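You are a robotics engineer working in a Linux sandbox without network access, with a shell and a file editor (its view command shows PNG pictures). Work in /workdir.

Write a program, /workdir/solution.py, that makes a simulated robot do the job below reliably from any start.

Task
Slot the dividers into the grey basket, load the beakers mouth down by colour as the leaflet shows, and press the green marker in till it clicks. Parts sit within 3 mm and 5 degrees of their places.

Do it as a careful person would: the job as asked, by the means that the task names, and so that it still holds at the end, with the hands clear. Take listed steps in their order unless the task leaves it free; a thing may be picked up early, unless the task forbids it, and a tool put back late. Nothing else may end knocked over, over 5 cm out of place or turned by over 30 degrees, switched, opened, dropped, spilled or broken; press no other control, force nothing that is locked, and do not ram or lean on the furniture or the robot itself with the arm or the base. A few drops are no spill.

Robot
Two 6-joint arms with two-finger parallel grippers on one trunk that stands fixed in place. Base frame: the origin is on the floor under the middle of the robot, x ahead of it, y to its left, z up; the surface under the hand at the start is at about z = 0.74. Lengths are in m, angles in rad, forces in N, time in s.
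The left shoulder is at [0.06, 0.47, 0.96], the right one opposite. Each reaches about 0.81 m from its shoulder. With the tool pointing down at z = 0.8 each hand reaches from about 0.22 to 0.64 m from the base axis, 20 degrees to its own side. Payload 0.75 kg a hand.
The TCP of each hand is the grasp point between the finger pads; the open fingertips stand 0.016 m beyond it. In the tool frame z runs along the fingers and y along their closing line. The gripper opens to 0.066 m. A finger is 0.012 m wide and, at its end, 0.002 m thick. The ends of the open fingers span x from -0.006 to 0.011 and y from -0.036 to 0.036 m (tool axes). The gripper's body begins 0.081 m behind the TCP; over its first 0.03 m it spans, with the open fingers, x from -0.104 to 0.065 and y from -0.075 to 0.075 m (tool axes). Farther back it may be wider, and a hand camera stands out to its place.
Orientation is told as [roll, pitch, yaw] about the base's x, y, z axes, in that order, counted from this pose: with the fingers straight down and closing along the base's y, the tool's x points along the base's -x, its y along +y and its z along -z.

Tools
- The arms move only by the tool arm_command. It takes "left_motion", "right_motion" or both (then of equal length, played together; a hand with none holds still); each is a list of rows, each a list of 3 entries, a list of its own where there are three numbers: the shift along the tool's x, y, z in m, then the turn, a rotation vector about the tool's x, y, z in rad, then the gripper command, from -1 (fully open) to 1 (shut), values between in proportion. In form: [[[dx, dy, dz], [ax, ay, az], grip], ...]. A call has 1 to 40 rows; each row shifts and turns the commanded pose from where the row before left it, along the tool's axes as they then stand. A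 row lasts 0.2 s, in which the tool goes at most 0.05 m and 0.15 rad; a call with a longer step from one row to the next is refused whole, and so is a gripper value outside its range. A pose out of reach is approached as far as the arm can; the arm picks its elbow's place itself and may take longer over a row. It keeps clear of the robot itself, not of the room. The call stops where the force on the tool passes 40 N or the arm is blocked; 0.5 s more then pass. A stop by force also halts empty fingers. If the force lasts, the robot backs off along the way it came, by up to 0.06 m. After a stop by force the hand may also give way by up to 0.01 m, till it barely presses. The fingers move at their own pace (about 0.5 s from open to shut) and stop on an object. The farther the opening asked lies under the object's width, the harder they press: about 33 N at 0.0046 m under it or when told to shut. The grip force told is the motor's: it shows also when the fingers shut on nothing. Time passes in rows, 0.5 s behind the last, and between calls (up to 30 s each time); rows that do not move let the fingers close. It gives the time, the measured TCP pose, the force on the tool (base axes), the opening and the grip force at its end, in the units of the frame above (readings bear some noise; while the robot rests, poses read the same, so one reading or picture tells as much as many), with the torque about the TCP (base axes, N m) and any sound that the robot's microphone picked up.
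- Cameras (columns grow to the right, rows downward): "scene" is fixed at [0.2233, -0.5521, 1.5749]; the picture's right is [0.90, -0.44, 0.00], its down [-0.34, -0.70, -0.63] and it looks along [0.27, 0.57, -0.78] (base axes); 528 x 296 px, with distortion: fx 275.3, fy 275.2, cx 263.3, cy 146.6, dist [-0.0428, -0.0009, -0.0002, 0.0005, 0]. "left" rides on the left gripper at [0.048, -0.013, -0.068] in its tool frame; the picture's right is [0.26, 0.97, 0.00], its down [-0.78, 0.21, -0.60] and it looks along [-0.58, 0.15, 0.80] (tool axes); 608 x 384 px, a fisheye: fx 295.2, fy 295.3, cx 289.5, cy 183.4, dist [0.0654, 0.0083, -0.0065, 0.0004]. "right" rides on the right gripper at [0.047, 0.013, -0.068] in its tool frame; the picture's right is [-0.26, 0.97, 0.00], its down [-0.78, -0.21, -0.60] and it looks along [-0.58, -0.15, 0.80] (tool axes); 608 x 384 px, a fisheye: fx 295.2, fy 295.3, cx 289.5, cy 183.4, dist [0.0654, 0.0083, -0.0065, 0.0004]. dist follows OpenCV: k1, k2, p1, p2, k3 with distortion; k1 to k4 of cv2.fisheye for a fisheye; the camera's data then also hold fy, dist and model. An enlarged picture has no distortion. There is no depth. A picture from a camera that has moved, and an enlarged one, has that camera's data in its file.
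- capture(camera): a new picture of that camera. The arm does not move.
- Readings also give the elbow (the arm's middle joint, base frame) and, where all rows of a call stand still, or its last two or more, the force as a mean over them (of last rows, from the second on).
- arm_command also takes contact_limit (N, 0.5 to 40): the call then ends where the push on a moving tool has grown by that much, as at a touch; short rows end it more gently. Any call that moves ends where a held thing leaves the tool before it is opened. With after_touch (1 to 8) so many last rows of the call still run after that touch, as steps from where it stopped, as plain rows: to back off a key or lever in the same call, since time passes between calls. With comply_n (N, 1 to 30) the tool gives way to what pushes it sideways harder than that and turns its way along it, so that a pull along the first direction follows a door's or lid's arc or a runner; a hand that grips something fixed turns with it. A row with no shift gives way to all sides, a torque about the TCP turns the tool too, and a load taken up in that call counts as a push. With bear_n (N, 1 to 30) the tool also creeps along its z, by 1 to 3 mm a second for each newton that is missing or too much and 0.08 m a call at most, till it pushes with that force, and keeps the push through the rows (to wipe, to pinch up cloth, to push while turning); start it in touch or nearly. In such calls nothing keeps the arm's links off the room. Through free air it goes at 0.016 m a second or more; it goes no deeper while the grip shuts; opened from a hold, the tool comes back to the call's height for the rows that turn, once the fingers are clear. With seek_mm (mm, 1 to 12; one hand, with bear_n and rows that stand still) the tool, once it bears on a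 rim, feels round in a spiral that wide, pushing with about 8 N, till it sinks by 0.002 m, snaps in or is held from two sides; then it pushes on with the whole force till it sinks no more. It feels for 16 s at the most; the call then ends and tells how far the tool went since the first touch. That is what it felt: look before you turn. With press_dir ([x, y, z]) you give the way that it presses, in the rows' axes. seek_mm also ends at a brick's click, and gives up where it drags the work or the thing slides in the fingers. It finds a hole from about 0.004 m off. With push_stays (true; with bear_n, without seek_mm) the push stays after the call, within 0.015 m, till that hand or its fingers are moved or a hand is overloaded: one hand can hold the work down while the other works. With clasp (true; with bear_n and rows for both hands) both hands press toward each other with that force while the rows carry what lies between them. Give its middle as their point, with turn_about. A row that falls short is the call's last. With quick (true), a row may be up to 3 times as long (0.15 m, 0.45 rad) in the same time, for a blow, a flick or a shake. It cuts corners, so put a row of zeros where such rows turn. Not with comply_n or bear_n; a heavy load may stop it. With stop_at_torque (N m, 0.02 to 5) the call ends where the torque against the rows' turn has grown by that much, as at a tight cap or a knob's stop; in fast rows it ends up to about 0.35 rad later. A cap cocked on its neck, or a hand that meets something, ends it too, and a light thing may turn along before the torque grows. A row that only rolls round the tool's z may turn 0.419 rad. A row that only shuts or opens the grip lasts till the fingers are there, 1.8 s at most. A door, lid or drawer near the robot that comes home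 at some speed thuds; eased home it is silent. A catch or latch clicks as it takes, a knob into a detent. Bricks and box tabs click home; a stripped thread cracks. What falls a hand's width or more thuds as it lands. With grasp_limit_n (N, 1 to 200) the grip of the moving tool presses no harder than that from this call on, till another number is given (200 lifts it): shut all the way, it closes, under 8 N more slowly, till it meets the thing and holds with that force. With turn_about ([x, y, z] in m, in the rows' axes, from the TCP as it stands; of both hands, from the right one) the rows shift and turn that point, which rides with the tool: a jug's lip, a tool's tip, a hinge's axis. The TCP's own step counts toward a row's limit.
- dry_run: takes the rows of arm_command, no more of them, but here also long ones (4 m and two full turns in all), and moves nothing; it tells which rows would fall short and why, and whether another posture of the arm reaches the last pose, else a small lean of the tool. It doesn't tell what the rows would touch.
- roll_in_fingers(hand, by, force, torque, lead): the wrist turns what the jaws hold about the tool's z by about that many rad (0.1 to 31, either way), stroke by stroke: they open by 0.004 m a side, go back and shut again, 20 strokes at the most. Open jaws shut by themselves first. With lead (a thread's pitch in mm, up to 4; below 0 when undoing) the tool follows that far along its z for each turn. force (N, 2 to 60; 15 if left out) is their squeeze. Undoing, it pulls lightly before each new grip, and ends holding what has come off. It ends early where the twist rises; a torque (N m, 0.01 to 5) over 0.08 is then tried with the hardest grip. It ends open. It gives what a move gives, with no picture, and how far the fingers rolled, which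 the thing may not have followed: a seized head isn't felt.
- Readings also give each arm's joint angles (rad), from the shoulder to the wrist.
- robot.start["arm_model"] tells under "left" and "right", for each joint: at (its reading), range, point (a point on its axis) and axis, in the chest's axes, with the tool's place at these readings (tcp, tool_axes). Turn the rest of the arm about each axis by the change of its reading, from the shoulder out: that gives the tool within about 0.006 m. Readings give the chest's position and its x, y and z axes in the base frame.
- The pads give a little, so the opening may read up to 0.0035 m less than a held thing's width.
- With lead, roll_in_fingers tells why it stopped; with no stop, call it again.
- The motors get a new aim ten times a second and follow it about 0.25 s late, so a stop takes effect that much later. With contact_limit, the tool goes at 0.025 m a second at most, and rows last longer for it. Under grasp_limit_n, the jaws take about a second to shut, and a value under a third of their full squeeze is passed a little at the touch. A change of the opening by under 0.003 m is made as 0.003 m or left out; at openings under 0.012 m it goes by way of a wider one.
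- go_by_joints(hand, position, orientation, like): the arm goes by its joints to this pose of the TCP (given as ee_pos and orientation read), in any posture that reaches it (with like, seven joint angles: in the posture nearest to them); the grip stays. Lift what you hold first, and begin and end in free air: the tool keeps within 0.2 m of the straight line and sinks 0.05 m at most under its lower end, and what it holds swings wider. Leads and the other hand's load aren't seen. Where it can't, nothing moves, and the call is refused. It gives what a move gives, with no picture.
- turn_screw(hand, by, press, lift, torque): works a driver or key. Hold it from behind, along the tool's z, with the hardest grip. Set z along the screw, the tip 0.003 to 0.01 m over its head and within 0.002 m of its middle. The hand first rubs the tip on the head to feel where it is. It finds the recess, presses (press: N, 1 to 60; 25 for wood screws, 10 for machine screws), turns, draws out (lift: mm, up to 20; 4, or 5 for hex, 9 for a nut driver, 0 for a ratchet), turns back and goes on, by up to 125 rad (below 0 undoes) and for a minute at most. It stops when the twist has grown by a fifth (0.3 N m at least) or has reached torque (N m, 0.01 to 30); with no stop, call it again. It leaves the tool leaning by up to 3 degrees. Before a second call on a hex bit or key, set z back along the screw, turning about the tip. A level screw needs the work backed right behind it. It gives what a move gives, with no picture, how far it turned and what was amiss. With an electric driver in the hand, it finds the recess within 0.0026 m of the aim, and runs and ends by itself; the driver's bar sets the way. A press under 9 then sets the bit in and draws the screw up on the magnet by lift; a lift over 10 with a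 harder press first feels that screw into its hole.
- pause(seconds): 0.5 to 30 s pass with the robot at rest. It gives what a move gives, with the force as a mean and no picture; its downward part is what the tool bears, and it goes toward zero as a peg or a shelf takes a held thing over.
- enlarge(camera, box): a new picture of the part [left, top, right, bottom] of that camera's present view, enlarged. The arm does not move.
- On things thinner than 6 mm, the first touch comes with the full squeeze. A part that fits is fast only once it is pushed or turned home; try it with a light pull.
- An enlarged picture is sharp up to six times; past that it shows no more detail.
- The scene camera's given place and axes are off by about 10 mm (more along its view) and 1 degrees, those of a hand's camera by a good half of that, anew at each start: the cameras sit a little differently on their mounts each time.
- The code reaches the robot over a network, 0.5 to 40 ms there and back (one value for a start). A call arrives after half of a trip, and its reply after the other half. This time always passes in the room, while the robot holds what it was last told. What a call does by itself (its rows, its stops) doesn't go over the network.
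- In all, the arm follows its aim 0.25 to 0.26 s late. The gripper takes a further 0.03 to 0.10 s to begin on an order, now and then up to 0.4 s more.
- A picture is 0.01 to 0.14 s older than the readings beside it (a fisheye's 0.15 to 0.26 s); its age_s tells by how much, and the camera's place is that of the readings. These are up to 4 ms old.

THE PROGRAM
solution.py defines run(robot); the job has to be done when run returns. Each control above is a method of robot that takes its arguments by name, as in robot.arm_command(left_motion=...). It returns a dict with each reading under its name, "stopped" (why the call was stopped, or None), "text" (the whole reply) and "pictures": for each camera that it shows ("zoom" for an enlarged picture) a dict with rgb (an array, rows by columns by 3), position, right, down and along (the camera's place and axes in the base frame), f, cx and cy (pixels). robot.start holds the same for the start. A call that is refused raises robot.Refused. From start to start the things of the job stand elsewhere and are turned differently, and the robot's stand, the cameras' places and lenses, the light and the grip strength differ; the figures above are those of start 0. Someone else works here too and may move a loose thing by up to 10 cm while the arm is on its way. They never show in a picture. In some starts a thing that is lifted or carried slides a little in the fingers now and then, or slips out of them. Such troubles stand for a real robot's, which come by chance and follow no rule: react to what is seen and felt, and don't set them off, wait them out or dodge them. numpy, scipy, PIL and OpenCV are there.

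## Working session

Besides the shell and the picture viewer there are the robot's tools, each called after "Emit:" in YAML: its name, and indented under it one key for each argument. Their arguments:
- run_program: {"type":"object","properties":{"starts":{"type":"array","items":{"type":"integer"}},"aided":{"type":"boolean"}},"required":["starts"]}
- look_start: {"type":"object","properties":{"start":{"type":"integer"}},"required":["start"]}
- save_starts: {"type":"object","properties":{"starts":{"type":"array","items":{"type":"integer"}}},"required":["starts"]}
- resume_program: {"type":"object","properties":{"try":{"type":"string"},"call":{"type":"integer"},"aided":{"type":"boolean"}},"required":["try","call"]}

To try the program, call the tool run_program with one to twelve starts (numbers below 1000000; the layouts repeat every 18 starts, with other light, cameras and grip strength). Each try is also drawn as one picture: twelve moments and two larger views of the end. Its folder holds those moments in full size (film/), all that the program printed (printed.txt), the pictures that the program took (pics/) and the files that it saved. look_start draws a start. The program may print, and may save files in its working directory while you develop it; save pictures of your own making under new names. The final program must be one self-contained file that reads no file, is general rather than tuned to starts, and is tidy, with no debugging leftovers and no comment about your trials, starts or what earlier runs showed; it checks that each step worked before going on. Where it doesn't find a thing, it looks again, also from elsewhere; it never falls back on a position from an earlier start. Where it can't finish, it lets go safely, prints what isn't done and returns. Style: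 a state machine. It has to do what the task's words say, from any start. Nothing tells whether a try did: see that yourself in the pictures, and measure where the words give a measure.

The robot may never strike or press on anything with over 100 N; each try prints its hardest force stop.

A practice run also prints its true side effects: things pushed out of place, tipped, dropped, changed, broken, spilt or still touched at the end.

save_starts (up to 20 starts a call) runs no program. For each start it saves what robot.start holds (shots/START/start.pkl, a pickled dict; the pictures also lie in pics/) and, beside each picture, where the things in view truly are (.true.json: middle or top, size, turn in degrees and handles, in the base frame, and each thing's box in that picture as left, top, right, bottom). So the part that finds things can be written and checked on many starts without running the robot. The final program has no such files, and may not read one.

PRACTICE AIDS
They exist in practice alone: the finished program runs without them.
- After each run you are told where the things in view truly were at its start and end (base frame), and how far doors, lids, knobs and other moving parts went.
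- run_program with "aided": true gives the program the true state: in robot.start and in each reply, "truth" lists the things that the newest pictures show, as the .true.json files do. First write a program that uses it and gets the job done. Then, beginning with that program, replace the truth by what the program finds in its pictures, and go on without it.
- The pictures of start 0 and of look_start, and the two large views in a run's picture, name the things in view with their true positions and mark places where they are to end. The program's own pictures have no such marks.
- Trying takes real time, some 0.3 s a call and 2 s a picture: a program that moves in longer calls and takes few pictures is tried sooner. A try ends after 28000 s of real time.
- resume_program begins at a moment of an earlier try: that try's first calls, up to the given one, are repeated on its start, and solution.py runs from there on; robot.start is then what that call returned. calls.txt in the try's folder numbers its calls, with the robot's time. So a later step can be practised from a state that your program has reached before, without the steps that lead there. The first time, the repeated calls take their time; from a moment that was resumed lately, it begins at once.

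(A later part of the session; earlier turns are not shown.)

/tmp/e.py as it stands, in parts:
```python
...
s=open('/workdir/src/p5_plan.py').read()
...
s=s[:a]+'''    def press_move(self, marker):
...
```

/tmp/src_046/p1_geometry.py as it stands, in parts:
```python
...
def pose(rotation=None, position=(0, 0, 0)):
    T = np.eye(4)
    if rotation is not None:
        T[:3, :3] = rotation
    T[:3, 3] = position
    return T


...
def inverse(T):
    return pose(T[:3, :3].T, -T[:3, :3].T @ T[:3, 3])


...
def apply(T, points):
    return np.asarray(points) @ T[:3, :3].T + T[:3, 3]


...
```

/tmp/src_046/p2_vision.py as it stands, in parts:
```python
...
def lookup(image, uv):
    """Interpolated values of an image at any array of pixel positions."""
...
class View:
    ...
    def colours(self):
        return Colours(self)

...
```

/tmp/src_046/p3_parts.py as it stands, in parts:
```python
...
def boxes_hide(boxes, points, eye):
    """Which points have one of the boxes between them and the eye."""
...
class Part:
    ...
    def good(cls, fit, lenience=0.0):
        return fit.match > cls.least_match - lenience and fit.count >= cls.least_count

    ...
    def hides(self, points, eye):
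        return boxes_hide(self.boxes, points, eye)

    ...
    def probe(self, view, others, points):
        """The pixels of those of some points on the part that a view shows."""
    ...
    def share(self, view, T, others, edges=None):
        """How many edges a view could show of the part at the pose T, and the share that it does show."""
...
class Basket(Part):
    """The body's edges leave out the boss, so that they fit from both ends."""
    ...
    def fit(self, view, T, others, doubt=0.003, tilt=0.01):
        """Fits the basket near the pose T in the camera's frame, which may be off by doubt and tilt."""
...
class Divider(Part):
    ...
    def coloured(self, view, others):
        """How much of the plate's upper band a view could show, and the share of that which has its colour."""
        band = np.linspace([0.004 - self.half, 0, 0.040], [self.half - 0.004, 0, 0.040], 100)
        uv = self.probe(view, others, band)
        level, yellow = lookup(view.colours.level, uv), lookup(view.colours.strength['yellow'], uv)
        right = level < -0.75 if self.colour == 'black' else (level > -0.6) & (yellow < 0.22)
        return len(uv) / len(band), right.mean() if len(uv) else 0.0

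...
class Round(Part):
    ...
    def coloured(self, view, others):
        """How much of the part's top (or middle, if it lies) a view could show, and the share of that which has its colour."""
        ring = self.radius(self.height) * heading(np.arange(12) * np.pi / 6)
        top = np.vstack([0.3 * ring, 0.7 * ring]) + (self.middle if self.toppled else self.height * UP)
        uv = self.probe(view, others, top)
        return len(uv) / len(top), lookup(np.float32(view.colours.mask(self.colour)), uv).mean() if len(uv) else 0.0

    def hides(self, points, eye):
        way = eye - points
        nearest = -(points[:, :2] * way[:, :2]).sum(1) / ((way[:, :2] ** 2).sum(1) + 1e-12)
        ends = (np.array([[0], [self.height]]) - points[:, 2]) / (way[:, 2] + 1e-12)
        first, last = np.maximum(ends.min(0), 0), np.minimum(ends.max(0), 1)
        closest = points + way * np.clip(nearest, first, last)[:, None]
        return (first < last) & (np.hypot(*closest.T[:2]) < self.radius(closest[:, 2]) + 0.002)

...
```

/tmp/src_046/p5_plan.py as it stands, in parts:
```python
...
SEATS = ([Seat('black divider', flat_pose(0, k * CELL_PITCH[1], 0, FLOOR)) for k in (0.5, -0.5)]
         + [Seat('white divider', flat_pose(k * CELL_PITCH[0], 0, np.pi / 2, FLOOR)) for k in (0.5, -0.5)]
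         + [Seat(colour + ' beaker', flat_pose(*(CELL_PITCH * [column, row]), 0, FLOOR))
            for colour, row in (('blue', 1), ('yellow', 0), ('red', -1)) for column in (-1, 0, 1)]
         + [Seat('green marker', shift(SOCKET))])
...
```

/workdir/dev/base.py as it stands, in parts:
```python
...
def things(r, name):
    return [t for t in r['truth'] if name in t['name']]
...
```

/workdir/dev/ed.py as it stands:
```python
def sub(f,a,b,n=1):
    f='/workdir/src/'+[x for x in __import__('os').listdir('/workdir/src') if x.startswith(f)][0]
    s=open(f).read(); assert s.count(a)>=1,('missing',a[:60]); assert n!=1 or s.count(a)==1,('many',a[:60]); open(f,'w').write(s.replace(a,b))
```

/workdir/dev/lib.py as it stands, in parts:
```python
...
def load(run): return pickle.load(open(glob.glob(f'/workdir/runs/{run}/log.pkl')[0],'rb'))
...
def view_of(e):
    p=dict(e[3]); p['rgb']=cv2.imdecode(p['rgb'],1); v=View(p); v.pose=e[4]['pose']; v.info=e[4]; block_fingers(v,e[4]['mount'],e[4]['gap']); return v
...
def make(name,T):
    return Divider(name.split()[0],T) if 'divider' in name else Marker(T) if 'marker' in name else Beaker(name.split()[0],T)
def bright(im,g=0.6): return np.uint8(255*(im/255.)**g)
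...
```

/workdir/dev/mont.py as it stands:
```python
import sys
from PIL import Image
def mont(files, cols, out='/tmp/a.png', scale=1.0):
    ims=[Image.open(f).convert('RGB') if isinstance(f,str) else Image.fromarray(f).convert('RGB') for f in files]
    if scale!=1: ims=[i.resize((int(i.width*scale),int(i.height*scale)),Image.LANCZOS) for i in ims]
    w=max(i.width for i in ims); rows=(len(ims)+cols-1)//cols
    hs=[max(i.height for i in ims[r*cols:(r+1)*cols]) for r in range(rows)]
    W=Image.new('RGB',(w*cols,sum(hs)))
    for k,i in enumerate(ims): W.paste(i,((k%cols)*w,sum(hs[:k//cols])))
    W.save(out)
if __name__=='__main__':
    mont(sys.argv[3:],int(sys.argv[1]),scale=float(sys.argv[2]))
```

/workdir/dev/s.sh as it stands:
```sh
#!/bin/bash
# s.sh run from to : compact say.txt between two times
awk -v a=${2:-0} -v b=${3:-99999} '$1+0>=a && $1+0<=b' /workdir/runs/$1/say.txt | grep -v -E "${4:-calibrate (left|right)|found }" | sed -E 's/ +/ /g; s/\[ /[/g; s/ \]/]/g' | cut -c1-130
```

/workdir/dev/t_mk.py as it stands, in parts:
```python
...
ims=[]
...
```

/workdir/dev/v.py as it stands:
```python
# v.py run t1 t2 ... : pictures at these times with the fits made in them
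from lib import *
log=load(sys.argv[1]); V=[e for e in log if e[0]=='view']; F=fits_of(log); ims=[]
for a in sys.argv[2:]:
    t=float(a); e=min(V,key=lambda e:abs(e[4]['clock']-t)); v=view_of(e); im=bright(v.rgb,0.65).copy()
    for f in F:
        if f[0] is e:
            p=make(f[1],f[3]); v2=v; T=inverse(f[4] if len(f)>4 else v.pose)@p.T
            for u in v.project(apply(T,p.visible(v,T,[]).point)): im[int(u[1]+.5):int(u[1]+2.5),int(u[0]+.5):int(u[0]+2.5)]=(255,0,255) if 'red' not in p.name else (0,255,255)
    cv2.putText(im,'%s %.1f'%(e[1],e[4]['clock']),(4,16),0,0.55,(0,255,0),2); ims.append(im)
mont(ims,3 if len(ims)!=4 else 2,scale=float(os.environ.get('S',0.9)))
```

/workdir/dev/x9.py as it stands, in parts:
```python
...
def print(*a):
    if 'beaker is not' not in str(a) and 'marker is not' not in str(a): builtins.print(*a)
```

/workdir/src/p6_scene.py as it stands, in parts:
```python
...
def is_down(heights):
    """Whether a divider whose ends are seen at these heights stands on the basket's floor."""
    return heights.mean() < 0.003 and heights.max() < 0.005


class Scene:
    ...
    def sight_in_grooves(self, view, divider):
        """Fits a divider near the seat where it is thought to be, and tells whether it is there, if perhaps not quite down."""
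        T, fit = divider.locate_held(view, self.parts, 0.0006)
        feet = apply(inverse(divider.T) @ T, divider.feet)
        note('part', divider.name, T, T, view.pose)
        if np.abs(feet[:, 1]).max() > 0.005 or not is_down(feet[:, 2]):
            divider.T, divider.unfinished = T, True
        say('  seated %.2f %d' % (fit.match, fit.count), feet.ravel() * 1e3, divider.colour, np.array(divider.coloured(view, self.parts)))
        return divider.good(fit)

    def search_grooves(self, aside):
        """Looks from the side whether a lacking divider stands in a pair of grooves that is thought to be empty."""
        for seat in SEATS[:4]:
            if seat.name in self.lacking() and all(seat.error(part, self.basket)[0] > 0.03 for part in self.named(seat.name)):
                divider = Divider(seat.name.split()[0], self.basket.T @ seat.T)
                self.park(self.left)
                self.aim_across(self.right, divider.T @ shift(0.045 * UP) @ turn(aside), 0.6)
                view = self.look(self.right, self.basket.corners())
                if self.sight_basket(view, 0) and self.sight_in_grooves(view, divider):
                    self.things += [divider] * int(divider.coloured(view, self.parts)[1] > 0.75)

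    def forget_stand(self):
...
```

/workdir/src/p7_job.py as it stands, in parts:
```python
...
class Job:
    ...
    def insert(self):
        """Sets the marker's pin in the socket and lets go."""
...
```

Emit:
run_program:
  starts: [1072,1073,1074,1075,1076,1077,1078,1079]
  aided: true

```text
start 1072: the program ran to its end; ended at 707 s after 502 calls; force stops 0; side effects: none; picture: runs/047_start1072/film.png
truly, at the start (base frame, m): grey beaker basket middle [0.537, 0.049, 0.766], turned -74.0 degrees; long black divider middle [0.443, 0.436, 0.768], turned -126.0 degrees; short white divider middle [0.485, 0.405, 0.768], turned 54.0 degrees; long black divider middle [0.527, 0.375, 0.768], turned -126.0 degrees; short white divider middle [0.569, 0.345, 0.768], turned 54.0 degrees; blue beaker middle [0.322, -0.097, 0.784], turned 84.0 degrees; blue beaker middle [0.474, -0.258, 0.784], turned 82.0 degrees; blue beaker middle [0.657, -0.353, 0.784], turned 116.0 degrees; yellow beaker middle [0.336, -0.255, 0.784], turned 66.0 degrees; yellow beaker middle [0.562, -0.342, 0.784], turned 72.0 degrees; yellow beaker middle [0.594, -0.172, 0.784], turned 90.0 degrees; red beaker middle [0.42, -0.357, 0.784], turned 114.0 degrees; red beaker middle [0.462, -0.16, 0.784], turned 92.0 degrees; red beaker middle [0.682, -0.232, 0.784], turned 63.0 degrees; green marker middle [0.313, 0.279, 0.756], turned -76.0 degrees; marker block middle [0.313, 0.279, 0.747], turned -76.0 degrees
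truly, at the end (base frame, m): grey beaker basket middle [0.506, 0.079, 0.766], turned -86.0 degrees; long black divider middle [0.483, 0.078, 0.768], turned 94.0 degrees; short white divider middle [0.516, 0.118, 0.768], turned 4.0 degrees; long black divider middle [0.553, 0.083, 0.768], turned 94.0 degrees; short white divider middle [0.521, 0.043, 0.768], turned 4.0 degrees; blue beaker middle [0.322, -0.097, 0.784], turned 84.0 degrees; blue beaker middle [0.474, -0.258, 0.784], turned 82.0 degrees; blue beaker middle [0.657, -0.353, 0.784], turned 116.0 degrees; yellow beaker middle [0.336, -0.255, 0.784], turned 66.0 degrees; yellow beaker middle [0.562, -0.342, 0.784], turned 72.0 degrees; yellow beaker middle [0.594, -0.172, 0.784], turned 90.0 degrees; red beaker middle [0.42, -0.357, 0.784], turned 114.0 degrees; red beaker middle [0.462, -0.16, 0.784], turned 92.0 degrees; red beaker middle [0.682, -0.232, 0.784], turned 63.0 degrees; green marker middle [0.313, 0.279, 0.756], turned -76.0 degrees; divider stand middle [0.505, 0.39, 0.75], turned -126.0 degrees
slot: the black divider has left the left hand

start 1073: the program ran to its end; ended at 727 s after 533 calls; force stops 0; side effects: none; picture: runs/047_start1073/film.png
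truly, at the start (base frame, m): grey beaker basket middle [0.508, -0.013, 0.766], turned -100.0 degrees; long black divider middle [0.443, 0.275, 0.768], turned -75.0 degrees; short white divider middle [0.493, 0.288, 0.768], turned 105.0 degrees; long black divider middle [0.544, 0.301, 0.768], turned -75.0 degrees; short white divider middle [0.594, 0.314, 0.768], turned 105.0 degrees; blue beaker middle [0.32, -0.224, 0.784], turned 70.0 degrees; blue beaker middle [0.458, -0.33, 0.784], turned 92.0 degrees; blue beaker middle [0.68, -0.45, 0.784], turned 111.0 degrees; yellow beaker middle [0.316, -0.342, 0.784], turned 120.0 degrees; yellow beaker middle [0.469, -0.433, 0.784], turned 97.0 degrees; yellow beaker middle [0.611, -0.244, 0.784], turned 64.0 degrees; red beaker middle [0.33, -0.431, 0.784], turned 87.0 degrees; red beaker middle [0.485, -0.218, 0.784], turned 89.0 degrees; red beaker middle [0.621, -0.347, 0.784], turned 87.0 degrees; green marker middle [0.323, 0.199, 0.756], turned -61.0 degrees; marker block middle [0.323, 0.199, 0.747], turned -61.0 degrees
truly, at the end (base frame, m): grey beaker basket middle [0.481, 0.019, 0.766], turned -111.0 degrees; long black divider middle [0.46, 0.027, 0.768], turned -111.0 degrees; short white divider middle [0.506, 0.05, 0.768], turned 160.0 degrees; long black divider middle [0.525, 0.002, 0.768], turned -111.0 degrees; short white divider middle [0.479, -0.019, 0.768], turned 159.0 degrees; blue beaker middle [0.32, -0.224, 0.784], turned 70.0 degrees; blue beaker middle [0.458, -0.33, 0.784], turned 92.0 degrees; blue beaker middle [0.68, -0.45, 0.784], turned 111.0 degrees; yellow beaker middle [0.316, -0.342, 0.784], turned 120.0 degrees; yellow beaker middle [0.469, -0.433, 0.784], turned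 97.0 degrees; yellow beaker middle [0.611, -0.244, 0.784], turned 64.0 degrees; red beaker middle [0.33, -0.431, 0.784], turned 87.0 degrees; red beaker middle [0.485, -0.218, 0.784], turned 89.0 degrees; red beaker middle [0.621, -0.347, 0.784], turned 87.0 degrees; green marker middle [0.323, 0.199, 0.756], turned -61.0 degrees; steel baffle middle [0.515, 0.531, 0.749], turned -90.0 degrees
slot: the white divider has left the left hand

start 1074: the program ran to its end; ended at 833 s after 640 calls; force stops 0; side effects: none; picture: runs/047_start1074/film.png
truly, at the start (base frame, m): grey beaker basket middle [0.409, 0.058, 0.766], turned -90.0 degrees; long black divider middle [0.446, 0.386, 0.768], turned -122.0 degrees; short white divider middle [0.49, 0.359, 0.768], turned 58.0 degrees; long black divider middle [0.534, 0.331, 0.768], turned -122.0 degrees; short white divider middle [0.578, 0.304, 0.768], turned 58.0 degrees; blue beaker middle [0.319, -0.137, 0.784], turned 78.0 degrees; blue beaker middle [0.435, -0.24, 0.784], turned 105.0 degrees; blue beaker middle [0.53, -0.364, 0.784], turned 87.0 degrees; yellow beaker middle [0.283, -0.243, 0.784], turned 91.0 degrees; yellow beaker middle [0.445, -0.336, 0.784], turned 90.0 degrees; yellow beaker middle [0.517, -0.152, 0.784], turned 92.0 degrees; red beaker middle [0.333, -0.354, 0.784], turned 102.0 degrees; red beaker middle [0.433, -0.124, 0.784], turned 82.0 degrees; red beaker middle [0.546, -0.234, 0.784], turned 93.0 degrees; green marker middle [0.331, 0.291, 0.756], turned -104.0 degrees; marker block middle [0.331, 0.291, 0.747], turned -104.0 degrees
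truly, at the end (base frame, m): grey beaker basket middle [0.41, 0.053, 0.766], turned -90.0 degrees; long black divider middle [0.458, 0.053, 0.768], turned 90.0 degrees; short white divider middle [0.424, 0.091, 0.768], turned 0.0 degrees; long black divider middle [0.388, 0.054, 0.768], turned 90.0 degrees; short white divider middle [0.424, 0.015, 0.768], turned 0.0 degrees; blue beaker middle [0.319, -0.137, 0.784], turned 78.0 degrees; blue beaker middle [0.435, -0.24, 0.784], turned 105.0 degrees; blue beaker middle [0.53, -0.364, 0.784], turned 87.0 degrees; yellow beaker middle [0.283, -0.243, 0.784], turned 91.0 degrees; yellow beaker middle [0.445, -0.336, 0.784], turned 90.0 degrees; yellow beaker middle [0.517, -0.152, 0.784], turned 92.0 degrees; red beaker middle [0.333, -0.354, 0.784], turned 102.0 degrees; red beaker middle [0.433, -0.124, 0.784], turned 82.0 degrees; red beaker middle [0.546, -0.234, 0.784], turned 93.0 degrees; green marker middle [0.331, 0.291, 0.756], turned -104.0 degrees; marker block middle [0.331, 0.291, 0.747], turned -104.0 degrees
slot: the black divider has left the left hand

start 1075: the program ran to its end; ended at 715 s after 514 calls; force stops 0; side effects: none; picture: runs/047_start1075/film.png
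truly, at the start (base frame, m): grey beaker basket middle [0.517, 0.223, 0.766], turned -91.0 degrees; long black divider middle [0.398, 0.499, 0.768], turned -89.0 degrees; short white divider middle [0.45, 0.5, 0.768], turned 91.0 degrees; long black divider middle [0.502, 0.501, 0.768], turned -89.0 degrees; short white divider middle [0.554, 0.502, 0.768], turned 91.0 degrees; blue beaker middle [0.4, 0.041, 0.784], turned 104.0 degrees; blue beaker middle [0.474, -0.108, 0.784], turned 79.0 degrees; blue beaker middle [0.594, -0.229, 0.784], turned 101.0 degrees; yellow beaker middle [0.362, -0.101, 0.784], turned 72.0 degrees; yellow beaker middle [0.467, -0.192, 0.784], turned 81.0 degrees; yellow beaker middle [0.574, 0.003, 0.784], turned 111.0 degrees; red beaker middle [0.352, -0.218, 0.784], turned 98.0 degrees; red beaker middle [0.482, -0.023, 0.784], turned 84.0 degrees; red beaker middle [0.617, -0.094, 0.784], turned 85.0 degrees; green marker middle [0.295, 0.349, 0.756], turned -101.0 degrees; marker block middle [0.295, 0.349, 0.747], turned -101.0 degrees
truly, at the end (base frame, m): grey beaker basket middle [0.515, 0.223, 0.766], turned -91.0 degrees; long black divider middle [0.493, 0.224, 0.768], turned 88.0 degrees; short white divider middle [0.527, 0.185, 0.768], turned -1.0 degrees; long black divider middle [0.563, 0.222, 0.768], turned 88.0 degrees; short white divider middle [0.529, 0.261, 0.768], turned -1.0 degrees; blue beaker middle [0.4, 0.041, 0.784], turned 104.0 degrees; blue beaker middle [0.474, -0.108, 0.784], turned 79.0 degrees; blue beaker middle [0.594, -0.229, 0.784], turned 101.0 degrees; yellow beaker middle [0.362, -0.101, 0.784], turned 72.0 degrees; yellow beaker middle [0.467, -0.192, 0.784], turned 81.0 degrees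; yellow beaker middle [0.574, 0.003, 0.784], turned 111.0 degrees; red beaker middle [0.352, -0.218, 0.784], turned 98.0 degrees; red beaker middle [0.482, -0.023, 0.784], turned 84.0 degrees; red beaker middle [0.617, -0.094, 0.784], turned 85.0 degrees; green marker middle [0.295, 0.349, 0.756], turned -101.0 degrees; divider stand middle [0.476, 0.5, 0.75], turned -89.0 degrees
slot: the white divider has left the left hand

start 1076: the program ran to its end; ended at 670 s after 488 calls; force stops 0; side effects: none; picture: runs/047_start1076/film.png
truly, at the start (base frame, m): grey beaker basket middle [0.504, -0.025, 0.766], turned -76.0 degrees; long black divider middle [0.424, 0.298, 0.768], turned -108.0 degrees; short white divider middle [0.474, 0.282, 0.768], turned 72.0 degrees; long black divider middle [0.523, 0.267, 0.768], turned -108.0 degrees; short white divider middle [0.573, 0.251, 0.768], turned 72.0 degrees; blue beaker middle [0.315, -0.222, 0.784], turned 85.0 degrees; blue beaker middle [0.491, -0.332, 0.784], turned 91.0 degrees; blue beaker middle [0.636, -0.464, 0.784], turned 98.0 degrees; yellow beaker middle [0.378, -0.308, 0.784], turned 84.0 degrees; yellow beaker middle [0.493, -0.427, 0.784], turned 57.0 degrees; yellow beaker middle [0.576, -0.263, 0.784], turned 77.0 degrees; red beaker middle [0.361, -0.466, 0.784], turned 120.0 degrees; red beaker middle [0.491, -0.242, 0.784], turned 104.0 degrees; red beaker middle [0.656, -0.298, 0.784], turned 91.0 degrees; green marker middle [0.296, 0.084, 0.756], turned -97.0 degrees; marker block middle [0.296, 0.084, 0.747], turned -97.0 degrees
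truly, at the end (base frame, m): grey beaker basket middle [0.454, 0.03, 0.766], turned -94.0 degrees; long black divider middle [0.432, 0.031, 0.768], turned -94.0 degrees; short white divider middle [0.469, 0.066, 0.768], turned 176.0 degrees; long black divider middle [0.502, 0.027, 0.768], turned -94.0 degrees; short white divider middle [0.465, -0.009, 0.768], turned 176.0 degrees; blue beaker middle [0.315, -0.222, 0.784], turned 85.0 degrees; blue beaker middle [0.491, -0.332, 0.784], turned 91.0 degrees; blue beaker middle [0.636, -0.464, 0.784], turned 98.0 degrees; yellow beaker middle [0.378, -0.308, 0.784], turned 84.0 degrees; yellow beaker middle [0.493, -0.427, 0.784], turned 57.0 degrees; yellow beaker middle [0.576, -0.263, 0.784], turned 77.0 degrees; red beaker middle [0.361, -0.466, 0.784], turned 120.0 degrees; red beaker middle [0.491, -0.242, 0.784], turned 104.0 degrees; red beaker middle [0.656, -0.298, 0.784], turned 91.0 degrees; green marker middle [0.296, 0.084, 0.756], turned -97.0 degrees; black filter handle middle [0.35, 0.6, 0.765], turned -90.0 degrees
slot: the black divider has left the left hand
not done: the basket is not back where it stood

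start 1077: the program ran to its end; ended at 681 s after 506 calls; force stops 0; side effects: none; picture: runs/047_start1077/film.png
truly, at the start (base frame, m): grey beaker basket middle [0.532, 0.062, 0.766], turned 22.0 degrees; long black divider middle [0.521, 0.358, 0.768], turned -89.0 degrees; short white divider middle [0.573, 0.359, 0.768], turned 91.0 degrees; long black divider middle [0.625, 0.359, 0.768], turned -89.0 degrees; short white divider middle [0.677, 0.36, 0.768], turned 91.0 degrees; blue beaker middle [0.407, -0.158, 0.784], turned 61.0 degrees; blue beaker middle [0.501, -0.249, 0.784], turned 93.0 degrees; blue beaker middle [0.653, -0.324, 0.784], turned 86.0 degrees; yellow beaker middle [0.41, -0.261, 0.784], turned 85.0 degrees; yellow beaker middle [0.549, -0.355, 0.784], turned 83.0 degrees; yellow beaker middle [0.647, -0.173, 0.784], turned 92.0 degrees; red beaker middle [0.449, -0.381, 0.784], turned 65.0 degrees; red beaker middle [0.505, -0.153, 0.784], turned 82.0 degrees; red beaker middle [0.631, -0.247, 0.784], turned 90.0 degrees; green marker middle [0.373, 0.268, 0.756], turned -109.0 degrees; marker block middle [0.373, 0.268, 0.747], turned -109.0 degrees
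truly, at the end (base frame, m): grey beaker basket middle [0.5, 0.077, 0.766], turned 21.0 degrees; long black divider middle [0.483, 0.122, 0.768], turned 21.0 degrees; short white divider middle [0.53, 0.102, 0.768], turned 111.0 degrees; long black divider middle [0.508, 0.056, 0.768], turned 21.0 degrees; short white divider middle [0.459, 0.076, 0.768], turned -69.0 degrees; blue beaker middle [0.407, -0.158, 0.784], turned 61.0 degrees; blue beaker middle [0.501, -0.249, 0.784], turned 93.0 degrees; blue beaker middle [0.653, -0.324, 0.784], turned 86.0 degrees; yellow beaker middle [0.41, -0.261, 0.784], turned 85.0 degrees; yellow beaker middle [0.549, -0.355, 0.784], turned 83.0 degrees; yellow beaker middle [0.647, -0.173, 0.784], turned 92.0 degrees; red beaker middle [0.449, -0.381, 0.784], turned 65.0 degrees; red beaker middle [0.505, -0.153, 0.784], turned 82.0 degrees; red beaker middle [0.631, -0.247, 0.784], turned 90.0 degrees; green marker middle [0.373, 0.268, 0.756], turned -109.0 degrees; marker block middle [0.373, 0.268, 0.747], turned -109.0 degrees
pick: the left hand cannot get round the white divider
slot: the white divider has left the left hand

start 1078: the program ran to its end; ended at 641 s after 458 calls; force stops 0; side effects: none; picture: runs/047_start1078/film.png
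truly, at the start (base frame, m): grey beaker basket middle [0.467, 0.033, 0.766], turned -88.0 degrees; long black divider middle [0.45, 0.316, 0.768], turned -83.0 degrees; short white divider middle [0.502, 0.322, 0.768], turned 97.0 degrees; long black divider middle [0.554, 0.328, 0.768], turned -83.0 degrees; short white divider middle [0.605, 0.335, 0.768], turned 97.0 degrees; blue beaker middle [0.287, -0.149, 0.784], turned 112.0 degrees; blue beaker middle [0.414, -0.287, 0.784], turned 96.0 degrees; blue beaker middle [0.627, -0.371, 0.784], turned 81.0 degrees; yellow beaker middle [0.33, -0.282, 0.784], turned 76.0 degrees; yellow beaker middle [0.5, -0.421, 0.784], turned 113.0 degrees; yellow beaker middle [0.527, -0.148, 0.784], turned 79.0 degrees; red beaker middle [0.324, -0.388, 0.784], turned 122.0 degrees; red beaker middle [0.399, -0.19, 0.784], turned 86.0 degrees; red beaker middle [0.501, -0.267, 0.784], turned 91.0 degrees; green marker middle [0.336, 0.219, 0.756], turned -116.0 degrees; marker block middle [0.336, 0.219, 0.747], turned -116.0 degrees
truly, at the end (base frame, m): grey beaker basket middle [0.458, 0.043, 0.766], turned -89.0 degrees; long black divider middle [0.436, 0.042, 0.768], turned -89.0 degrees; short white divider middle [0.471, 0.08, 0.768], turned -179.0 degrees; long black divider middle [0.506, 0.043, 0.768], turned -89.0 degrees; short white divider middle [0.471, 0.006, 0.768], turned -179.0 degrees; blue beaker middle [0.287, -0.149, 0.784], turned 112.0 degrees; blue beaker middle [0.414, -0.287, 0.784], turned 96.0 degrees; blue beaker middle [0.627, -0.371, 0.784], turned 81.0 degrees; yellow beaker middle [0.33, -0.282, 0.784], turned 76.0 degrees; yellow beaker middle [0.5, -0.421, 0.784], turned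 113.0 degrees; yellow beaker middle [0.527, -0.148, 0.784], turned 79.0 degrees; red beaker middle [0.324, -0.388, 0.784], turned 122.0 degrees; red beaker middle [0.399, -0.19, 0.784], turned 86.0 degrees; red beaker middle [0.501, -0.267, 0.784], turned 91.0 degrees; green marker middle [0.336, 0.219, 0.756], turned -116.0 degrees; black filter handle middle [0.3, 0.65, 0.765], turned -90.0 degrees
slot: the black divider has left the left hand

start 1079: the program ran to its end; ended at 642 s after 470 calls; force stops 0; side effects: none; picture: runs/047_start1079/film.png
truly, at the start (base frame, m): grey beaker basket middle [0.392, 0.024, 0.766], turned -3.0 degrees; long black divider middle [0.407, 0.28, 0.768], turned -53.0 degrees; short white divider middle [0.448, 0.312, 0.768], turned 127.0 degrees; long black divider middle [0.49, 0.343, 0.768], turned -53.0 degrees; short white divider middle [0.531, 0.375, 0.768], turned 127.0 degrees; blue beaker middle [0.302, -0.149, 0.784], turned 91.0 degrees; blue beaker middle [0.42, -0.235, 0.784], turned 101.0 degrees; blue beaker middle [0.531, -0.368, 0.784], turned 85.0 degrees; yellow beaker middle [0.313, -0.257, 0.784], turned 98.0 degrees; yellow beaker middle [0.445, -0.346, 0.784], turned 68.0 degrees; yellow beaker middle [0.584, -0.142, 0.784], turned 59.0 degrees; red beaker middle [0.336, -0.372, 0.784], turned 98.0 degrees; red beaker middle [0.445, -0.151, 0.784], turned 88.0 degrees; red beaker middle [0.56, -0.275, 0.784], turned 119.0 degrees; green marker middle [0.283, 0.202, 0.756], turned -66.0 degrees; marker block middle [0.283, 0.202, 0.747], turned -66.0 degrees
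truly, at the end (base frame, m): grey beaker basket middle [0.393, 0.023, 0.766], turned -3.0 degrees; long black divider middle [0.392, 0.001, 0.768], turned -3.0 degrees; short white divider middle [0.432, 0.034, 0.768], turned 87.0 degrees; long black divider middle [0.396, 0.071, 0.768], turned -3.0 degrees; short white divider middle [0.356, 0.038, 0.768], turned 87.0 degrees; blue beaker middle [0.302, -0.149, 0.784], turned 91.0 degrees; blue beaker middle [0.42, -0.235, 0.784], turned 101.0 degrees; blue beaker middle [0.531, -0.368, 0.784], turned 85.0 degrees; yellow beaker middle [0.313, -0.257, 0.784], turned 98.0 degrees; yellow beaker middle [0.445, -0.346, 0.784], turned 68.0 degrees; yellow beaker middle [0.584, -0.142, 0.784], turned 59.0 degrees; red beaker middle [0.336, -0.372, 0.784], turned 98.0 degrees; red beaker middle [0.445, -0.151, 0.784], turned 88.0 degrees; red beaker middle [0.56, -0.275, 0.784], turned 119.0 degrees; green marker middle [0.283, 0.202, 0.756], turned -66.0 degrees; steel baffle middle [0.465, 0.631, 0.749], turned -90.0 degrees
slot: the black divider has left the left hand
```

```bash
cd /workdir && for k in present absent; do for c in black white; do echo "$k $c:"; cat runs/047_*/say.txt | grep -A1 "SURVEY $k" | grep " seated .* $c" | sed -E 's/.*seated ([0-9.]+) ([0-9]+).*\[ *([0-9.]+) +([0-9.]+) *\]$/\1\/\4/' | sort -n | awk '{a[NR]=$1} END{printf "n=%d low:",NR; for(i=1;i<=6;i++)printf " %s",a[i]; printf " high:"; for(i=NR-7;i<=NR;i++)printf " %s",a[i]; print ""}'; done; done; cat runs/047_*/say.txt | grep -A1 "SURVEY present" | grep " seated " | sed -E 's/.*\[ *([0-9.]+) +([0-9.]+) *\]$/\2/' | sort -n | head -8 | tr '\n' ' '; echo; cat runs/047_*/say.txt | grep -A1 "SURVEY absent" | grep " seated " | sed -E 's/.*\[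 *([0-9.]+) +([0-9.]+) *\]$/\2/' | sort -n | tail -8 | tr '\n' ' '; echo; for d in runs/047_*; do grep -A8 'has left' $d/say.txt | grep -E 'seated|CHOOSE|PICK' | tr -s ' ' | tr '\n' ';' | cut -c1-220; echo; done; grep -B12 -A3 'cannot get round' runs/047_start1077/say.txt | tr -s ' ' | cut -c1-150; grep -E 'basket away|move.*basket|hunt' runs/047_start1076/say.txt | tr -s ' ' | cut -c1-150
```

```text
present black:
n=91 low: 0.44/0.97 0.44/0.98 0.44/1. 0.47/0.96 0.47/0.98 0.47/1. high: 0.85/1. 0.86/1. 0.88/0.97 0.89/0.97 0.89/0.98 0.89/0.98 0.90/0.98 0.91/0.98
present white:
n=42 low: 0.49/1. 0.54/1. 0.56/0.99 0.61/0.94 0.63/0.92 0.64/0.94 high: 0.93/0.97 0.93/0.98 0.94/0.99 0.94/0.99 0.94/0.99 0.95/0.97 0.95/0.99 0.95/1.
absent black:
n=8 low: 0.44/0.86 0.46/0.88 0.47/0.96 0.48/0.81 0.49/0.87 0.51/0.78 high: 0.44/0.86 0.46/0.88 0.47/0.96 0.48/0.81 0.49/0.87 0.51/0.78 0.54/0.99 0.55/1.
absent white:
n=42 low: 0.40/0.07 0.43/0.06 0.44/0. 0.45/0. 0.45/0.01 0.45/0.08 high: 0.59/0. 0.62/0.08 0.63/0. 0.64/0. 0.64/0.01 0.64/0.03 0.65/0. 0.65/0.09
0.88 0.89 0.91 0.92 0.94 0.94 0.94 0.95 
0.78 0.81 0.86 0.87 0.88 0.96 0.99 1. 
 287.8 CHOOSE; 299.3 seated 0.56 234 [-108.84 0.59 1.17 110.16 0.63 1.05] black [1. 0.99]; 299.3 CHOOSE;

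 708.6 CHOOSE; 720.8 seated 0.75 310 [-102.35 -1.18 0.13 101.65 -0.97 1.11] white [0.96 0.99]; 720.8 CHOOSE;

 334.0 CHOOSE; 346.5 seated 0.50 236 [-109.89 1.4 -1.09 109.11 1.75 -1.53] black [1. 1.]; 346.5 CHOOSE;

 484.8 CHOOSE; 495.0 seated 0.90 494 [-100.93 -0.21 0.8 102.84 0.09 10.36] white [0.9 1. ]; 495.0 CHOOSE;

 254.0 CHOOSE; 265.2 seated 0.61 271 [-109.14 1. 1.38 109.85 0.99 -0.61] black [1. 1.]; 265.2 CHOOSE;

 532.9 CHOOSE; 544.4 seated 0.65 232 [-93.84 1.6 1.15 110.16 1.5 1.37] white [0.96 0.98]; 544.4 CHOOSE;

 365.9 CHOOSE; 377.2 seated 0.68 362 [-109.09 0.89 -0.37 109.91 1.33 -0.7 ] black [1. 0.99]; 377.2 CHOOSE;

 242.8 CHOOSE; 253.9 seated 0.46 169 [-121.65 0.37 -5.98 97.35 0.38 -5.68] black [1. 0.61]; 259.8 seated 0.74 540 [-109.15 1.42 -0.54 109.85 1.63 -0.31] black [1. 0.97];

 428.8 basket right 0.87 987 [ 0.27 0.63 1.44 9.27 -1.04 5.02]
 428.8 SURVEY absent
 428.8 seated 0.40 275 [-102.17 1.13 0.42 101.83 1.02 0.63] white [0.96 0.07]
 435.0 basket right 0.82 880 [ 0.1 -0.15 0.9 7.97 1.21 4.16]
 435.0 SURVEY absent
 435.0 seated 0.49 300 [-101.74 1.52 1. 102.26 1.26 0.76] white [0.94 0. ]
 435.0 CHOOSE
 435.0 move left white divider from [675.93 363.94 746.25] to [525.58 107.19 746. ] final tilt 0.20
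 435.0 PICK
 449.6 stand 0.85 66 [0.02 1.62 0.27 2.21 0.51 0.54]
 452.4 settle 1 [-1.41 0.76 -3.89]
 460.3 settle 7 [ 2.73 -0.17 4.61]
 460.3 TROUBLE the left hand cannot get round the white divider 
 460.3 RECOVER
 469.7 basket left 0.84 810 [ 0.35 -0.68 -0.05 1.34 3.8 -0.52]
 469.7 CHOOSE
 27.1 hunt basket 0.88 926 ['0.27 277', '0.43 572', '0.54 416', '0.49 623', '0.88 926', '0.88 926', '0.27 283', '0.25 320', '0.29 319', '0.35 359']
 67.9 hunt basket 0.85 1062 ['0.85 1061', '0.85 1062', '0.42 352', '0.54 632', '0.60 661', '0.85 1062', '0.34 274', '0.36 525', '0.39 266', '0.85 1062
 88.6 hunt basket 0.88 967 ['0.71 805', '0.49 608', '0.43 412', '0.35 469', '0.71 806', '0.71 806', '0.39 385', '0.28 431', '0.49 594', '0.55 632']
 152.8 move left basket from [515.04 -29.38 740. ] to [465.54 20.12 740. ] tilt 0.00
 670.4 basket away [-61.17 -37.03] -17.31315598835735
```

```bash
cd /workdir && cat dev/lib.py | head -60; sed -n 15,95p src/p2* | grep -n -E 'def |class |"""' 
```

```text
import sys, pickle, glob, time
sys.path.insert(0,'/workdir/dev')
for _f in sorted(glob.glob('/workdir/src/p*.py')): exec(compile(open(_f).read(), _f, 'exec'))
from mont import mont
np.set_printoptions(precision=2,suppress=True,linewidth=170)
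def load(run): return pickle.load(open(glob.glob(f'/workdir/runs/{run}/log.pkl')[0],'rb'))
def rpose(r,h): return pose(Rotation.from_euler('xyz', r[h + '_orientation']).as_matrix() @ TOOL_DOWN, r[h + '_ee_pos'])
def true_basket(t):
    T=flat_pose(*t['centre'][:2],np.radians(t['yaw'])); return T@shift(0,0.013,0)
def draw(view, edges, T, im=None, col=(0,255,0), s=1):
    if im is None:
        im=view.rgb.copy(); im[view.blocked>0]=im[view.blocked>0]*0.7+np.array([40,0,40])
        if s!=1: im=cv2.resize(im,None,fx=s,fy=s,interpolation=cv2.INTER_CUBIC)
    uv=view.project(apply(T,edges.point))
    for u in uv[view.inside(uv,1)]:
        u=np.round((u+0.5)*s-0.5).astype(int); im[u[1],u[0]]=col
        if s>1: im[u[1]:u[1]+2,u[0]:u[0]+2]=col
    return im
CAMERA_MOUNT = {'left': pose(rot([-0.54395, -0.4188, 1.26416]), [0.0474, -0.0126, -0.0678]),
                'right': pose(rot([-0.44819, -0.5825, 1.75955]), [0.0474, 0.0126, -0.0678])}
def last(s='*'): return sorted(glob.glob(f'/workdir/runs/*_start{s}'))[-1].split('/')[-1]
def view_of(e):
    p=dict(e[3]); p['rgb']=cv2.imdecode(p['rgb'],1); v=View(p); v.pose=e[4]['pose']; v.info=e[4]; block_fingers(v,e[4]['mount'],e[4]['gap']); return v
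def fits_of(log):
    out=[];v=None
    for e in log:
        if e[0]=='view': v=e
        if e[0]=='note' and e[1]=='part': out.append((v,)+e[2:])
    return out
def make(name,T):
    return Divider(name.split()[0],T) if 'divider' in name else Marker(T) if 'marker' in name else Beaker(name.split()[0],T)
def bright(im,g=0.6): return np.uint8(255*(im/255.)**g)
import os
def say(*a):
    if os.environ.get('V'): print(*a)
def note(*a): pass
1:class View:
2:    """A picture, its lens, the camera's pose and a mask of the pixels that are not to be used."""
4:    def __init__(self, picture):
18:    def colours(self):
21:    def _stretch(self, t):
27:    def project(self, points):
28:        """Pixels of points given in the camera's frame."""
36:    def rays(self, uv):
37:        """Unit directions of pixels, in the camera's frame."""
46:    def pixels_of(self, points):
47:        """Pixels of points given in the base frame."""
50:    def ground(self, uv, z):
51:        """Where pixels meet the level plane at height z, in the base frame."""
55:    def overlooks(self, point, steepness=0.4):
56:        """Whether a point is near enough, and seen steeply enough, for the view to be trusted about it."""
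60:    def inside(self, uv, margin=4):
63:    def usable(self, uv):
66:    def outline(self, points):
67:        """Mask of the convex hull of points given in the camera's frame."""
77:    def block(self, mask, margin=4):
```

```bash
cd /workdir && cat > dev/t_gr.py <<'EOF'
from lib import *
import re
R=collections.defaultdict(list); ims=[]
for run in sorted(glob.glob('/workdir/runs/047_*')):
    log=pickle.load(open(run+'/log.pkl','rb')); v=None; tag=None
    for e in log:
        if e[0]=='view': v=e
        if e[0]=='note' and e[1]=='say' and 'SURVEY' in e[2]: tag=e[2].split()[-1]
        if e[0]=='note' and e[1]=='part' and tag:
            view=view_of(v); view.pose=e[5]; d=make(e[2],e[3])
            parts=[Basket(T) if n=='basket' else make(n,T) for n,T in v[4]['parts'] if n!='stand']; b=parts[0]
            T=inverse(view.pose)@b.T
            edges=b.edges(inverse(T)[:3,3]); into=inverse(d.T)@b.T; eye=apply(inverse(d.T),view.pose[:3,3])
            band=np.array([[-d.half+0.004,-0.002,0.0335],[d.half-0.004,0.002,0.0425]])
            out=[]
            for boxes in (d.boxes,[band]):
                hid=edges[boxes_hide(boxes,apply(into,edges.point),eye)]
                out+=list(b.share(view,T,parts,hid))
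            pts=np.linspace([0.004 - d.half, 0, 0.040], [d.half - 0.004, 0, 0.040], 100); uv=d.probe(view,parts,pts)
            lv=lookup(view.colours.level,uv); out+=[np.median(lv), np.percentile(lv,80), np.percentile(lv,80)-np.percentile(lv,20)]
            R[tag,d.colour].append(out); 
            if tag=='absent' and d.colour=='black' and len(ims)<2 or (tag=='present' and d.colour=='black' and out[1]>0.3 and len(ims)<6): ims.append(cv2.resize(bright(view.rgb),(608,384)))
            tag=None
for k,a in R.items():
    a=np.array(a); print(k,len(a)); print(np.percentile(a,[0,10,50,90,100],axis=0))
mont(ims,3,scale=0.8)
EOF
cd dev && python3 t_gr.py
```

```text
('present', 'black') 91
[[139.     0.17  16.     0.05  -1.82  -1.78   0.05]
 [182.     0.2   29.     0.07  -1.78  -1.73   0.08]
 [228.     0.24  63.     0.15  -1.69  -1.64   0.11]
 [257.     0.3   75.     0.27  -1.59  -1.55   0.14]
 [282.     0.34  83.     0.34  -1.51  -1.42   0.16]]
('absent', 'white') 42
[[ 73.     0.6   28.     0.64  -1.45  -1.04   0.3 ]
 [ 99.3    0.67  42.     0.69  -1.4   -1.01   0.43]
 [181.5    0.72  56.5    0.76  -1.23  -0.89   0.64]
 [216.9    0.85  72.     0.91  -1.01  -0.71   0.82]
 [238.     0.88  81.     0.95  -0.8   -0.63   1.14]]
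('present', 'white') 42
[[ 99.     0.11  24.     0.    -0.46  -0.42   0.06]
 [174.1    0.13  44.     0.02  -0.42  -0.38   0.08]
 [203.     0.23  58.5    0.19  -0.28  -0.24   0.11]
 [228.7    0.29  71.7    0.26  -0.2   -0.13   0.17]
 [253.     0.33  74.     0.31  -0.14  -0.1    0.23]]
('absent', 'black') 8
[[145.     0.73  14.     0.64  -1.65  -1.39   0.33]
 [149.2    0.73  29.4    0.7   -1.46  -1.3    0.34]
 [215.5    0.76  54.5    0.84  -0.83  -0.65   0.39]
 [263.3    0.95  86.5    0.92  -0.74  -0.62   0.53]
 [264.     0.97  90.     0.93  -0.73  -0.61   0.56]]
```

```bash
cd /workdir && python3 - <<'EOF'
import sys; sys.path.insert(0,'/workdir/dev')
from ed import sub
sub('p6', '''        say('  seated %.2f %d' % (fit.match, fit.count), feet.ravel() * 1e3, divider.colour, np.array(divider.coloured(view, self.parts)))
        return divider.good(fit)
''', '''        say('  seated %.2f %d' % (fit.match, fit.count), feet.ravel() * 1e3, divider.colour)
        return divider.good(fit) and not self.sees_through(view, divider)

    def sees_through(self, view, divider):
        """Whether a view shows the basket's edges where a divider would hide them."""
        T, into = inverse(view.pose) @ self.basket.T, inverse(divider.T) @ view.pose
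        edges = self.basket.edges(inverse(T)[:3, 3])
        hidden = edges[divider.hides(apply(into @ T, edges.point), into[:3, 3])]
        say('  through', self.basket.share(view, T, [part for part in self.parts if part is not divider], hidden))
        return self.basket.share(view, T, [part for part in self.parts if part is not divider], hidden)[1] > 0.47
''')
sub('p6', '''                    self.things += [divider] * int(divider.coloured(view, self.parts)[1] > 0.75)
''', '''                    self.things.append(divider)
''')
EOF
cat > dev/t_gr2.py <<'EOF'
from lib import *
R=collections.defaultdict(list)
class S(Scene):
    def __init__(s,parts): s.basket,s.things,s.stand=parts[0],parts[1:],None
OUT=[]
def say(*a):
    if a[0]=='  through': OUT.append(a[1])
import lib; lib.say=say
for run in sorted(glob.glob('/workdir/runs/047_*'))+sorted(glob.glob('/workdir/runs/04[12]_*')):
    log=pickle.load(open(run+'/log.pkl','rb')); v=None; tag=None
    for e in log:
        if e[0]=='view': v=e
        if e[0]=='note' and e[1]=='say' and 'SURVEY' in e[2]: tag=e[2].split()[-1]
        if e[0]=='note' and e[1]=='part' and 'divider' in e[2] and (tag or 'side_view' in v[2] and e[3] is e[4]):
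            view=view_of(v); view.pose=e[5]; d=make(e[2],e[3])
            parts=[Basket(T) if n=='basket' else make(n,T) for n,T in v[4]['parts'] if n!='stand']
            parts=[p for p in parts if not (p.name==d.name and np.linalg.norm(p.place-d.place)<0.025)]
            seat=min((parts[0].T@s.T for s in SEATS[:4]),key=lambda T:np.linalg.norm(T[:3,3]-d.place))
            feet=apply(inverse(seat)@d.T,d.feet)
            if np.abs(feet[:,1]).max()<0.005 and is_down(feet[:,2]): d.T=seat
            S(parts).sees_through(view,d); R[tag,d.colour].append(OUT[-1]); tag=None
for k,a in R.items():
    a=np.array(a); print(k,len(a),np.percentile(a,[0,10,50,90,100],axis=0).T.ravel())
EOF
cd dev && python3 t_gr2.py
```

```text
(None, 'black') 60 [159.   182.7  246.   319.   347.     0.19   0.21   0.28   0.34   0.55]
('present', 'black') 91 [139.   182.   228.   255.   282.     0.17   0.2    0.24   0.3    0.34]
('absent', 'white') 42 [ 97.   156.2  204.   222.   246.     0.6    0.69   0.73   0.85   0.88]
(None, 'white') 61 [ 57.   135.   220.   251.   258.     0.08   0.16   0.22   0.27   0.33]
('present', 'white') 42 [ 99.   174.   201.   223.8  246.     0.11   0.13   0.23   0.29   0.35]
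('absent', 'black') 8 [224.   224.7  248.5  263.3  264.     0.72   0.72   0.76   0.91   0.92]
```

```bash
cd /workdir/dev && sed -i 's/R\[tag,d.colour\].append(OUT\[-1\]); tag=None/R[tag,d.colour].append(OUT[-1]); (tag is None and OUT[-1][1]>0.35) and (print(run,v[2],v[4]["clock"],OUT[-1],feet.ravel()*1e3), IM.append(cv2.resize(bright(draw(view,d.visible(view,inverse(view.pose)@d.T,parts),inverse(view.pose)@d.T)),(608,384)))); tag=None/; s/^OUT=\[\]/OUT=[];IM=[]/' t_gr2.py && echo 'mont(IM,3,scale=0.8)' >> t_gr2.py && python3 t_gr2.py | grep runs
```

```text
/workdir/runs/041_start1041 look/side_view 330.5 (262, np.float64(0.38549618320610685)) [-109.35   -0.07   -2.53  109.65   -0.06   -2.62]
/workdir/runs/041_start1042 look/side_view 265.8 (224, np.float64(0.35267857142857145)) [-109.58    0.95   -0.58  109.42    1.12   -0.86]
/workdir/runs/041_start1042 look/side_view 331.8 (204, np.float64(0.5490196078431373)) [-118.99    0.04    6.37  100.01   -0.85    6.79]
/workdir/runs/041_start1046 look/side_view 299.4 (262, np.float64(0.3702290076335878)) [-108.55   -0.06    0.97  110.45    0.      0.78]
```

View /tmp/a.png

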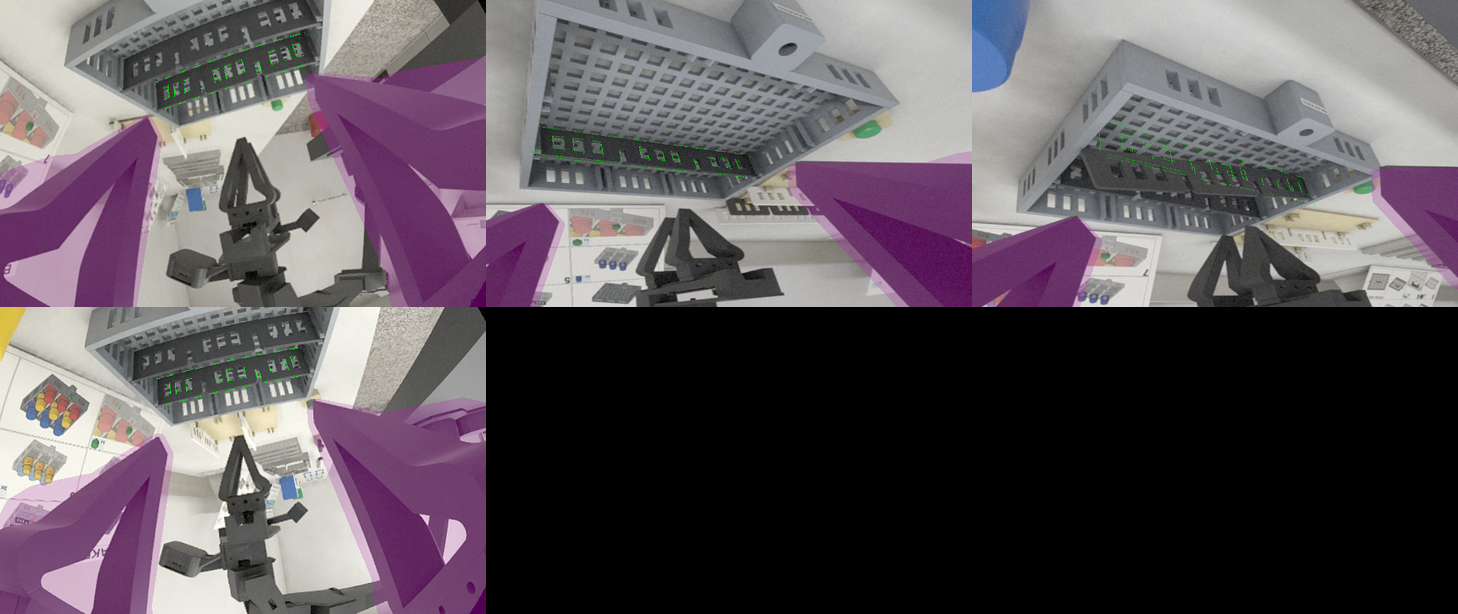

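```bash
cd /workdir && dev/s.sh 041_start1042 285 420 'basket (left|right)' | head -60; tail -2 runs/041_start1042/say.txt; cd dev; python3 v.py 041_start1042 319 323 327 329 331.8 350
```

```text
 285.4 gap 2.8 [-0.11 0.49 0.69 5.2 1.28 1.81]
 286.9 SLOT
 300.3 held right 0.86 461 [-0.36 0.77 -0.87 14.46 2.59 5.22]
 300.3 feet [-109.64 0.61 107.75 109.35 0.26 105.63]
 304.7 settle 1 [-0.74 0.36 -1.88 -1.05 0.36 -1.83]
 306.9 held right 0.88 238 [-0.71 0.69 -0.15 11.01 -7.23 -1.55]
 306.9 feet [-109.7 0.54 53.85 109.3 0.85 55.38]
 311.2 settle 4 [-0.1 -0.09 -0.85 0.26 -0.09 0.02]
 315.9 in [-1.48 0.44 -33.31 2.16 2.02 2.58]
 318.1 held right 0.55 181 [-2.76 -0.48 0.83 0.77 -10.2 1.46]
 318.1 feet [-111.46 1.77 32.79 107.53 1.2 35.49]
 324.4 down [-3.66 3.51 -20.45 17.53 12.61 -0.55]
 325.5 held right 0.51 239 [-3.92 -0.27 -18.38 -4.24 23.77 0.67]
 325.5 feet [-112.63 3.79 2.31 106.37 3.93 3.18]
 328.6 CHECK
 331.8 seated 0.48 240 [-118.99 0.04 6.37 100.01 -0.85 6.79]
 331.8 placed black divider [11.6 9.43] False
 331.8 CHOOSE
 331.8 move left black divider from [359.55 48.87 752.58] to [360.05 39.38 746.] final tilt 0.00
 331.8 PICK
 342.0 settle 1 [-1.01 1.06 -1.8]
 343.5 settle 0 [-0.11 -0.29 0.22]
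 344.4 gap 3.1 [-0.44 -0.81 0.91 -2.68 1.21 0.9]
 346.0 SLOT
 354.1 held right 0.60 302 [8.61 0.24 17.02 -0.43 -213.41 3.24]
 354.1 feet [-90.7 0.12 103.59 123.18 0.64 150.64]
 370.0 tipped back 23.47673064141653
 371.1 held right 0.66 136 [-5.75 0.01 -1.99 -0.74 46.01 -1.67]
 371.1 feet [-142.84 -0.21 68.32 75.82 0.84 56.22]
 373.8 settle 0 [-1.22 0.05 -0.3 -0.45 0.05 -0.93]
 376.0 held right 0.91 215 [4.91 0.55 0.61 12.3 -19.23 -0.27]
 376.0 feet [-103.73 1.3 51.83 115.21 0.52 56.67]
 381.2 settle 5 [-0.57 -0.24 -0.15 -0.51 -0.24 -0.2]
 385.9 in [0.27 -0.59 -30.25 -2.38 0.5 -0.87]
 386.9 held right 0.55 196 [-9.94 0.04 -8.61 -0.94 0.33 -0.05]
 386.9 feet [-120.06 -0.37 21.96 98.94 -0.18 21.37]
 393.8 down [0.45 -0.24 0.37 -2.07 -0.97 0.28]
 394.8 held right 0.85 330 [9.14 0.17 8.55 16.19 -0.48 1.09]
 394.8 feet [-110.53 -0.42 -0.21 108.47 -0.48 -0.64]
 397.4 CHECK
 401.3 seated 0.78 412 [-109.77 0.08 0.12 109.23 0.83 -0.86]
 401.3 placed black divider [0. 0.] True
 401.3 CHOOSE
 401.3 move left white divider from [504.3 318.29 746.] to [395.38 3.65 746.] final tilt 0.00
 401.3 PICK
 413.9 stand 0.92 35 [-0.3 1.08 0.03 0.05 0.03 -0.68]
 415.9 settle 0 [1.58 1.17 0.54]
   0.0 TRUTH 0.2 1.7 1.4 0.4 0.9 0.6 0.6 0.8 1.8 2.2 0.3 1.0 2.0 1.0
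   0.0 wall 1128
```

```bash
cd /workdir/dev; cat v.py | head -20; python3 v.py 041_start1042 306.9 318.1 325.5 331.8 354.1 386.9
```

```text
# v.py run t1 t2 ... : pictures at these times with the fits made in them
from lib import *
log=load(sys.argv[1]); V=[e for e in log if e[0]=='view']; F=fits_of(log); ims=[]
for a in sys.argv[2:]:
    t=float(a); e=min(V,key=lambda e:abs(e[4]['clock']-t)); v=view_of(e); im=bright(v.rgb,0.65).copy()
    for f in F:
        if f[0] is e:
            p=make(f[1],f[3]); v2=v; T=inverse(f[4] if len(f)>4 else v.pose)@p.T
            for u in v.project(apply(T,p.visible(v,T,[]).point)): im[int(u[1]+.5):int(u[1]+2.5),int(u[0]+.5):int(u[0]+2.5)]=(255,0,255) if 'red' not in p.name else (0,255,255)
    cv2.putText(im,'%s %.1f'%(e[1],e[4]['clock']),(4,16),0,0.55,(0,255,0),2); ims.append(im)
mont(ims,3 if len(ims)!=4 else 2,scale=float(os.environ.get('S',0.9)))
```

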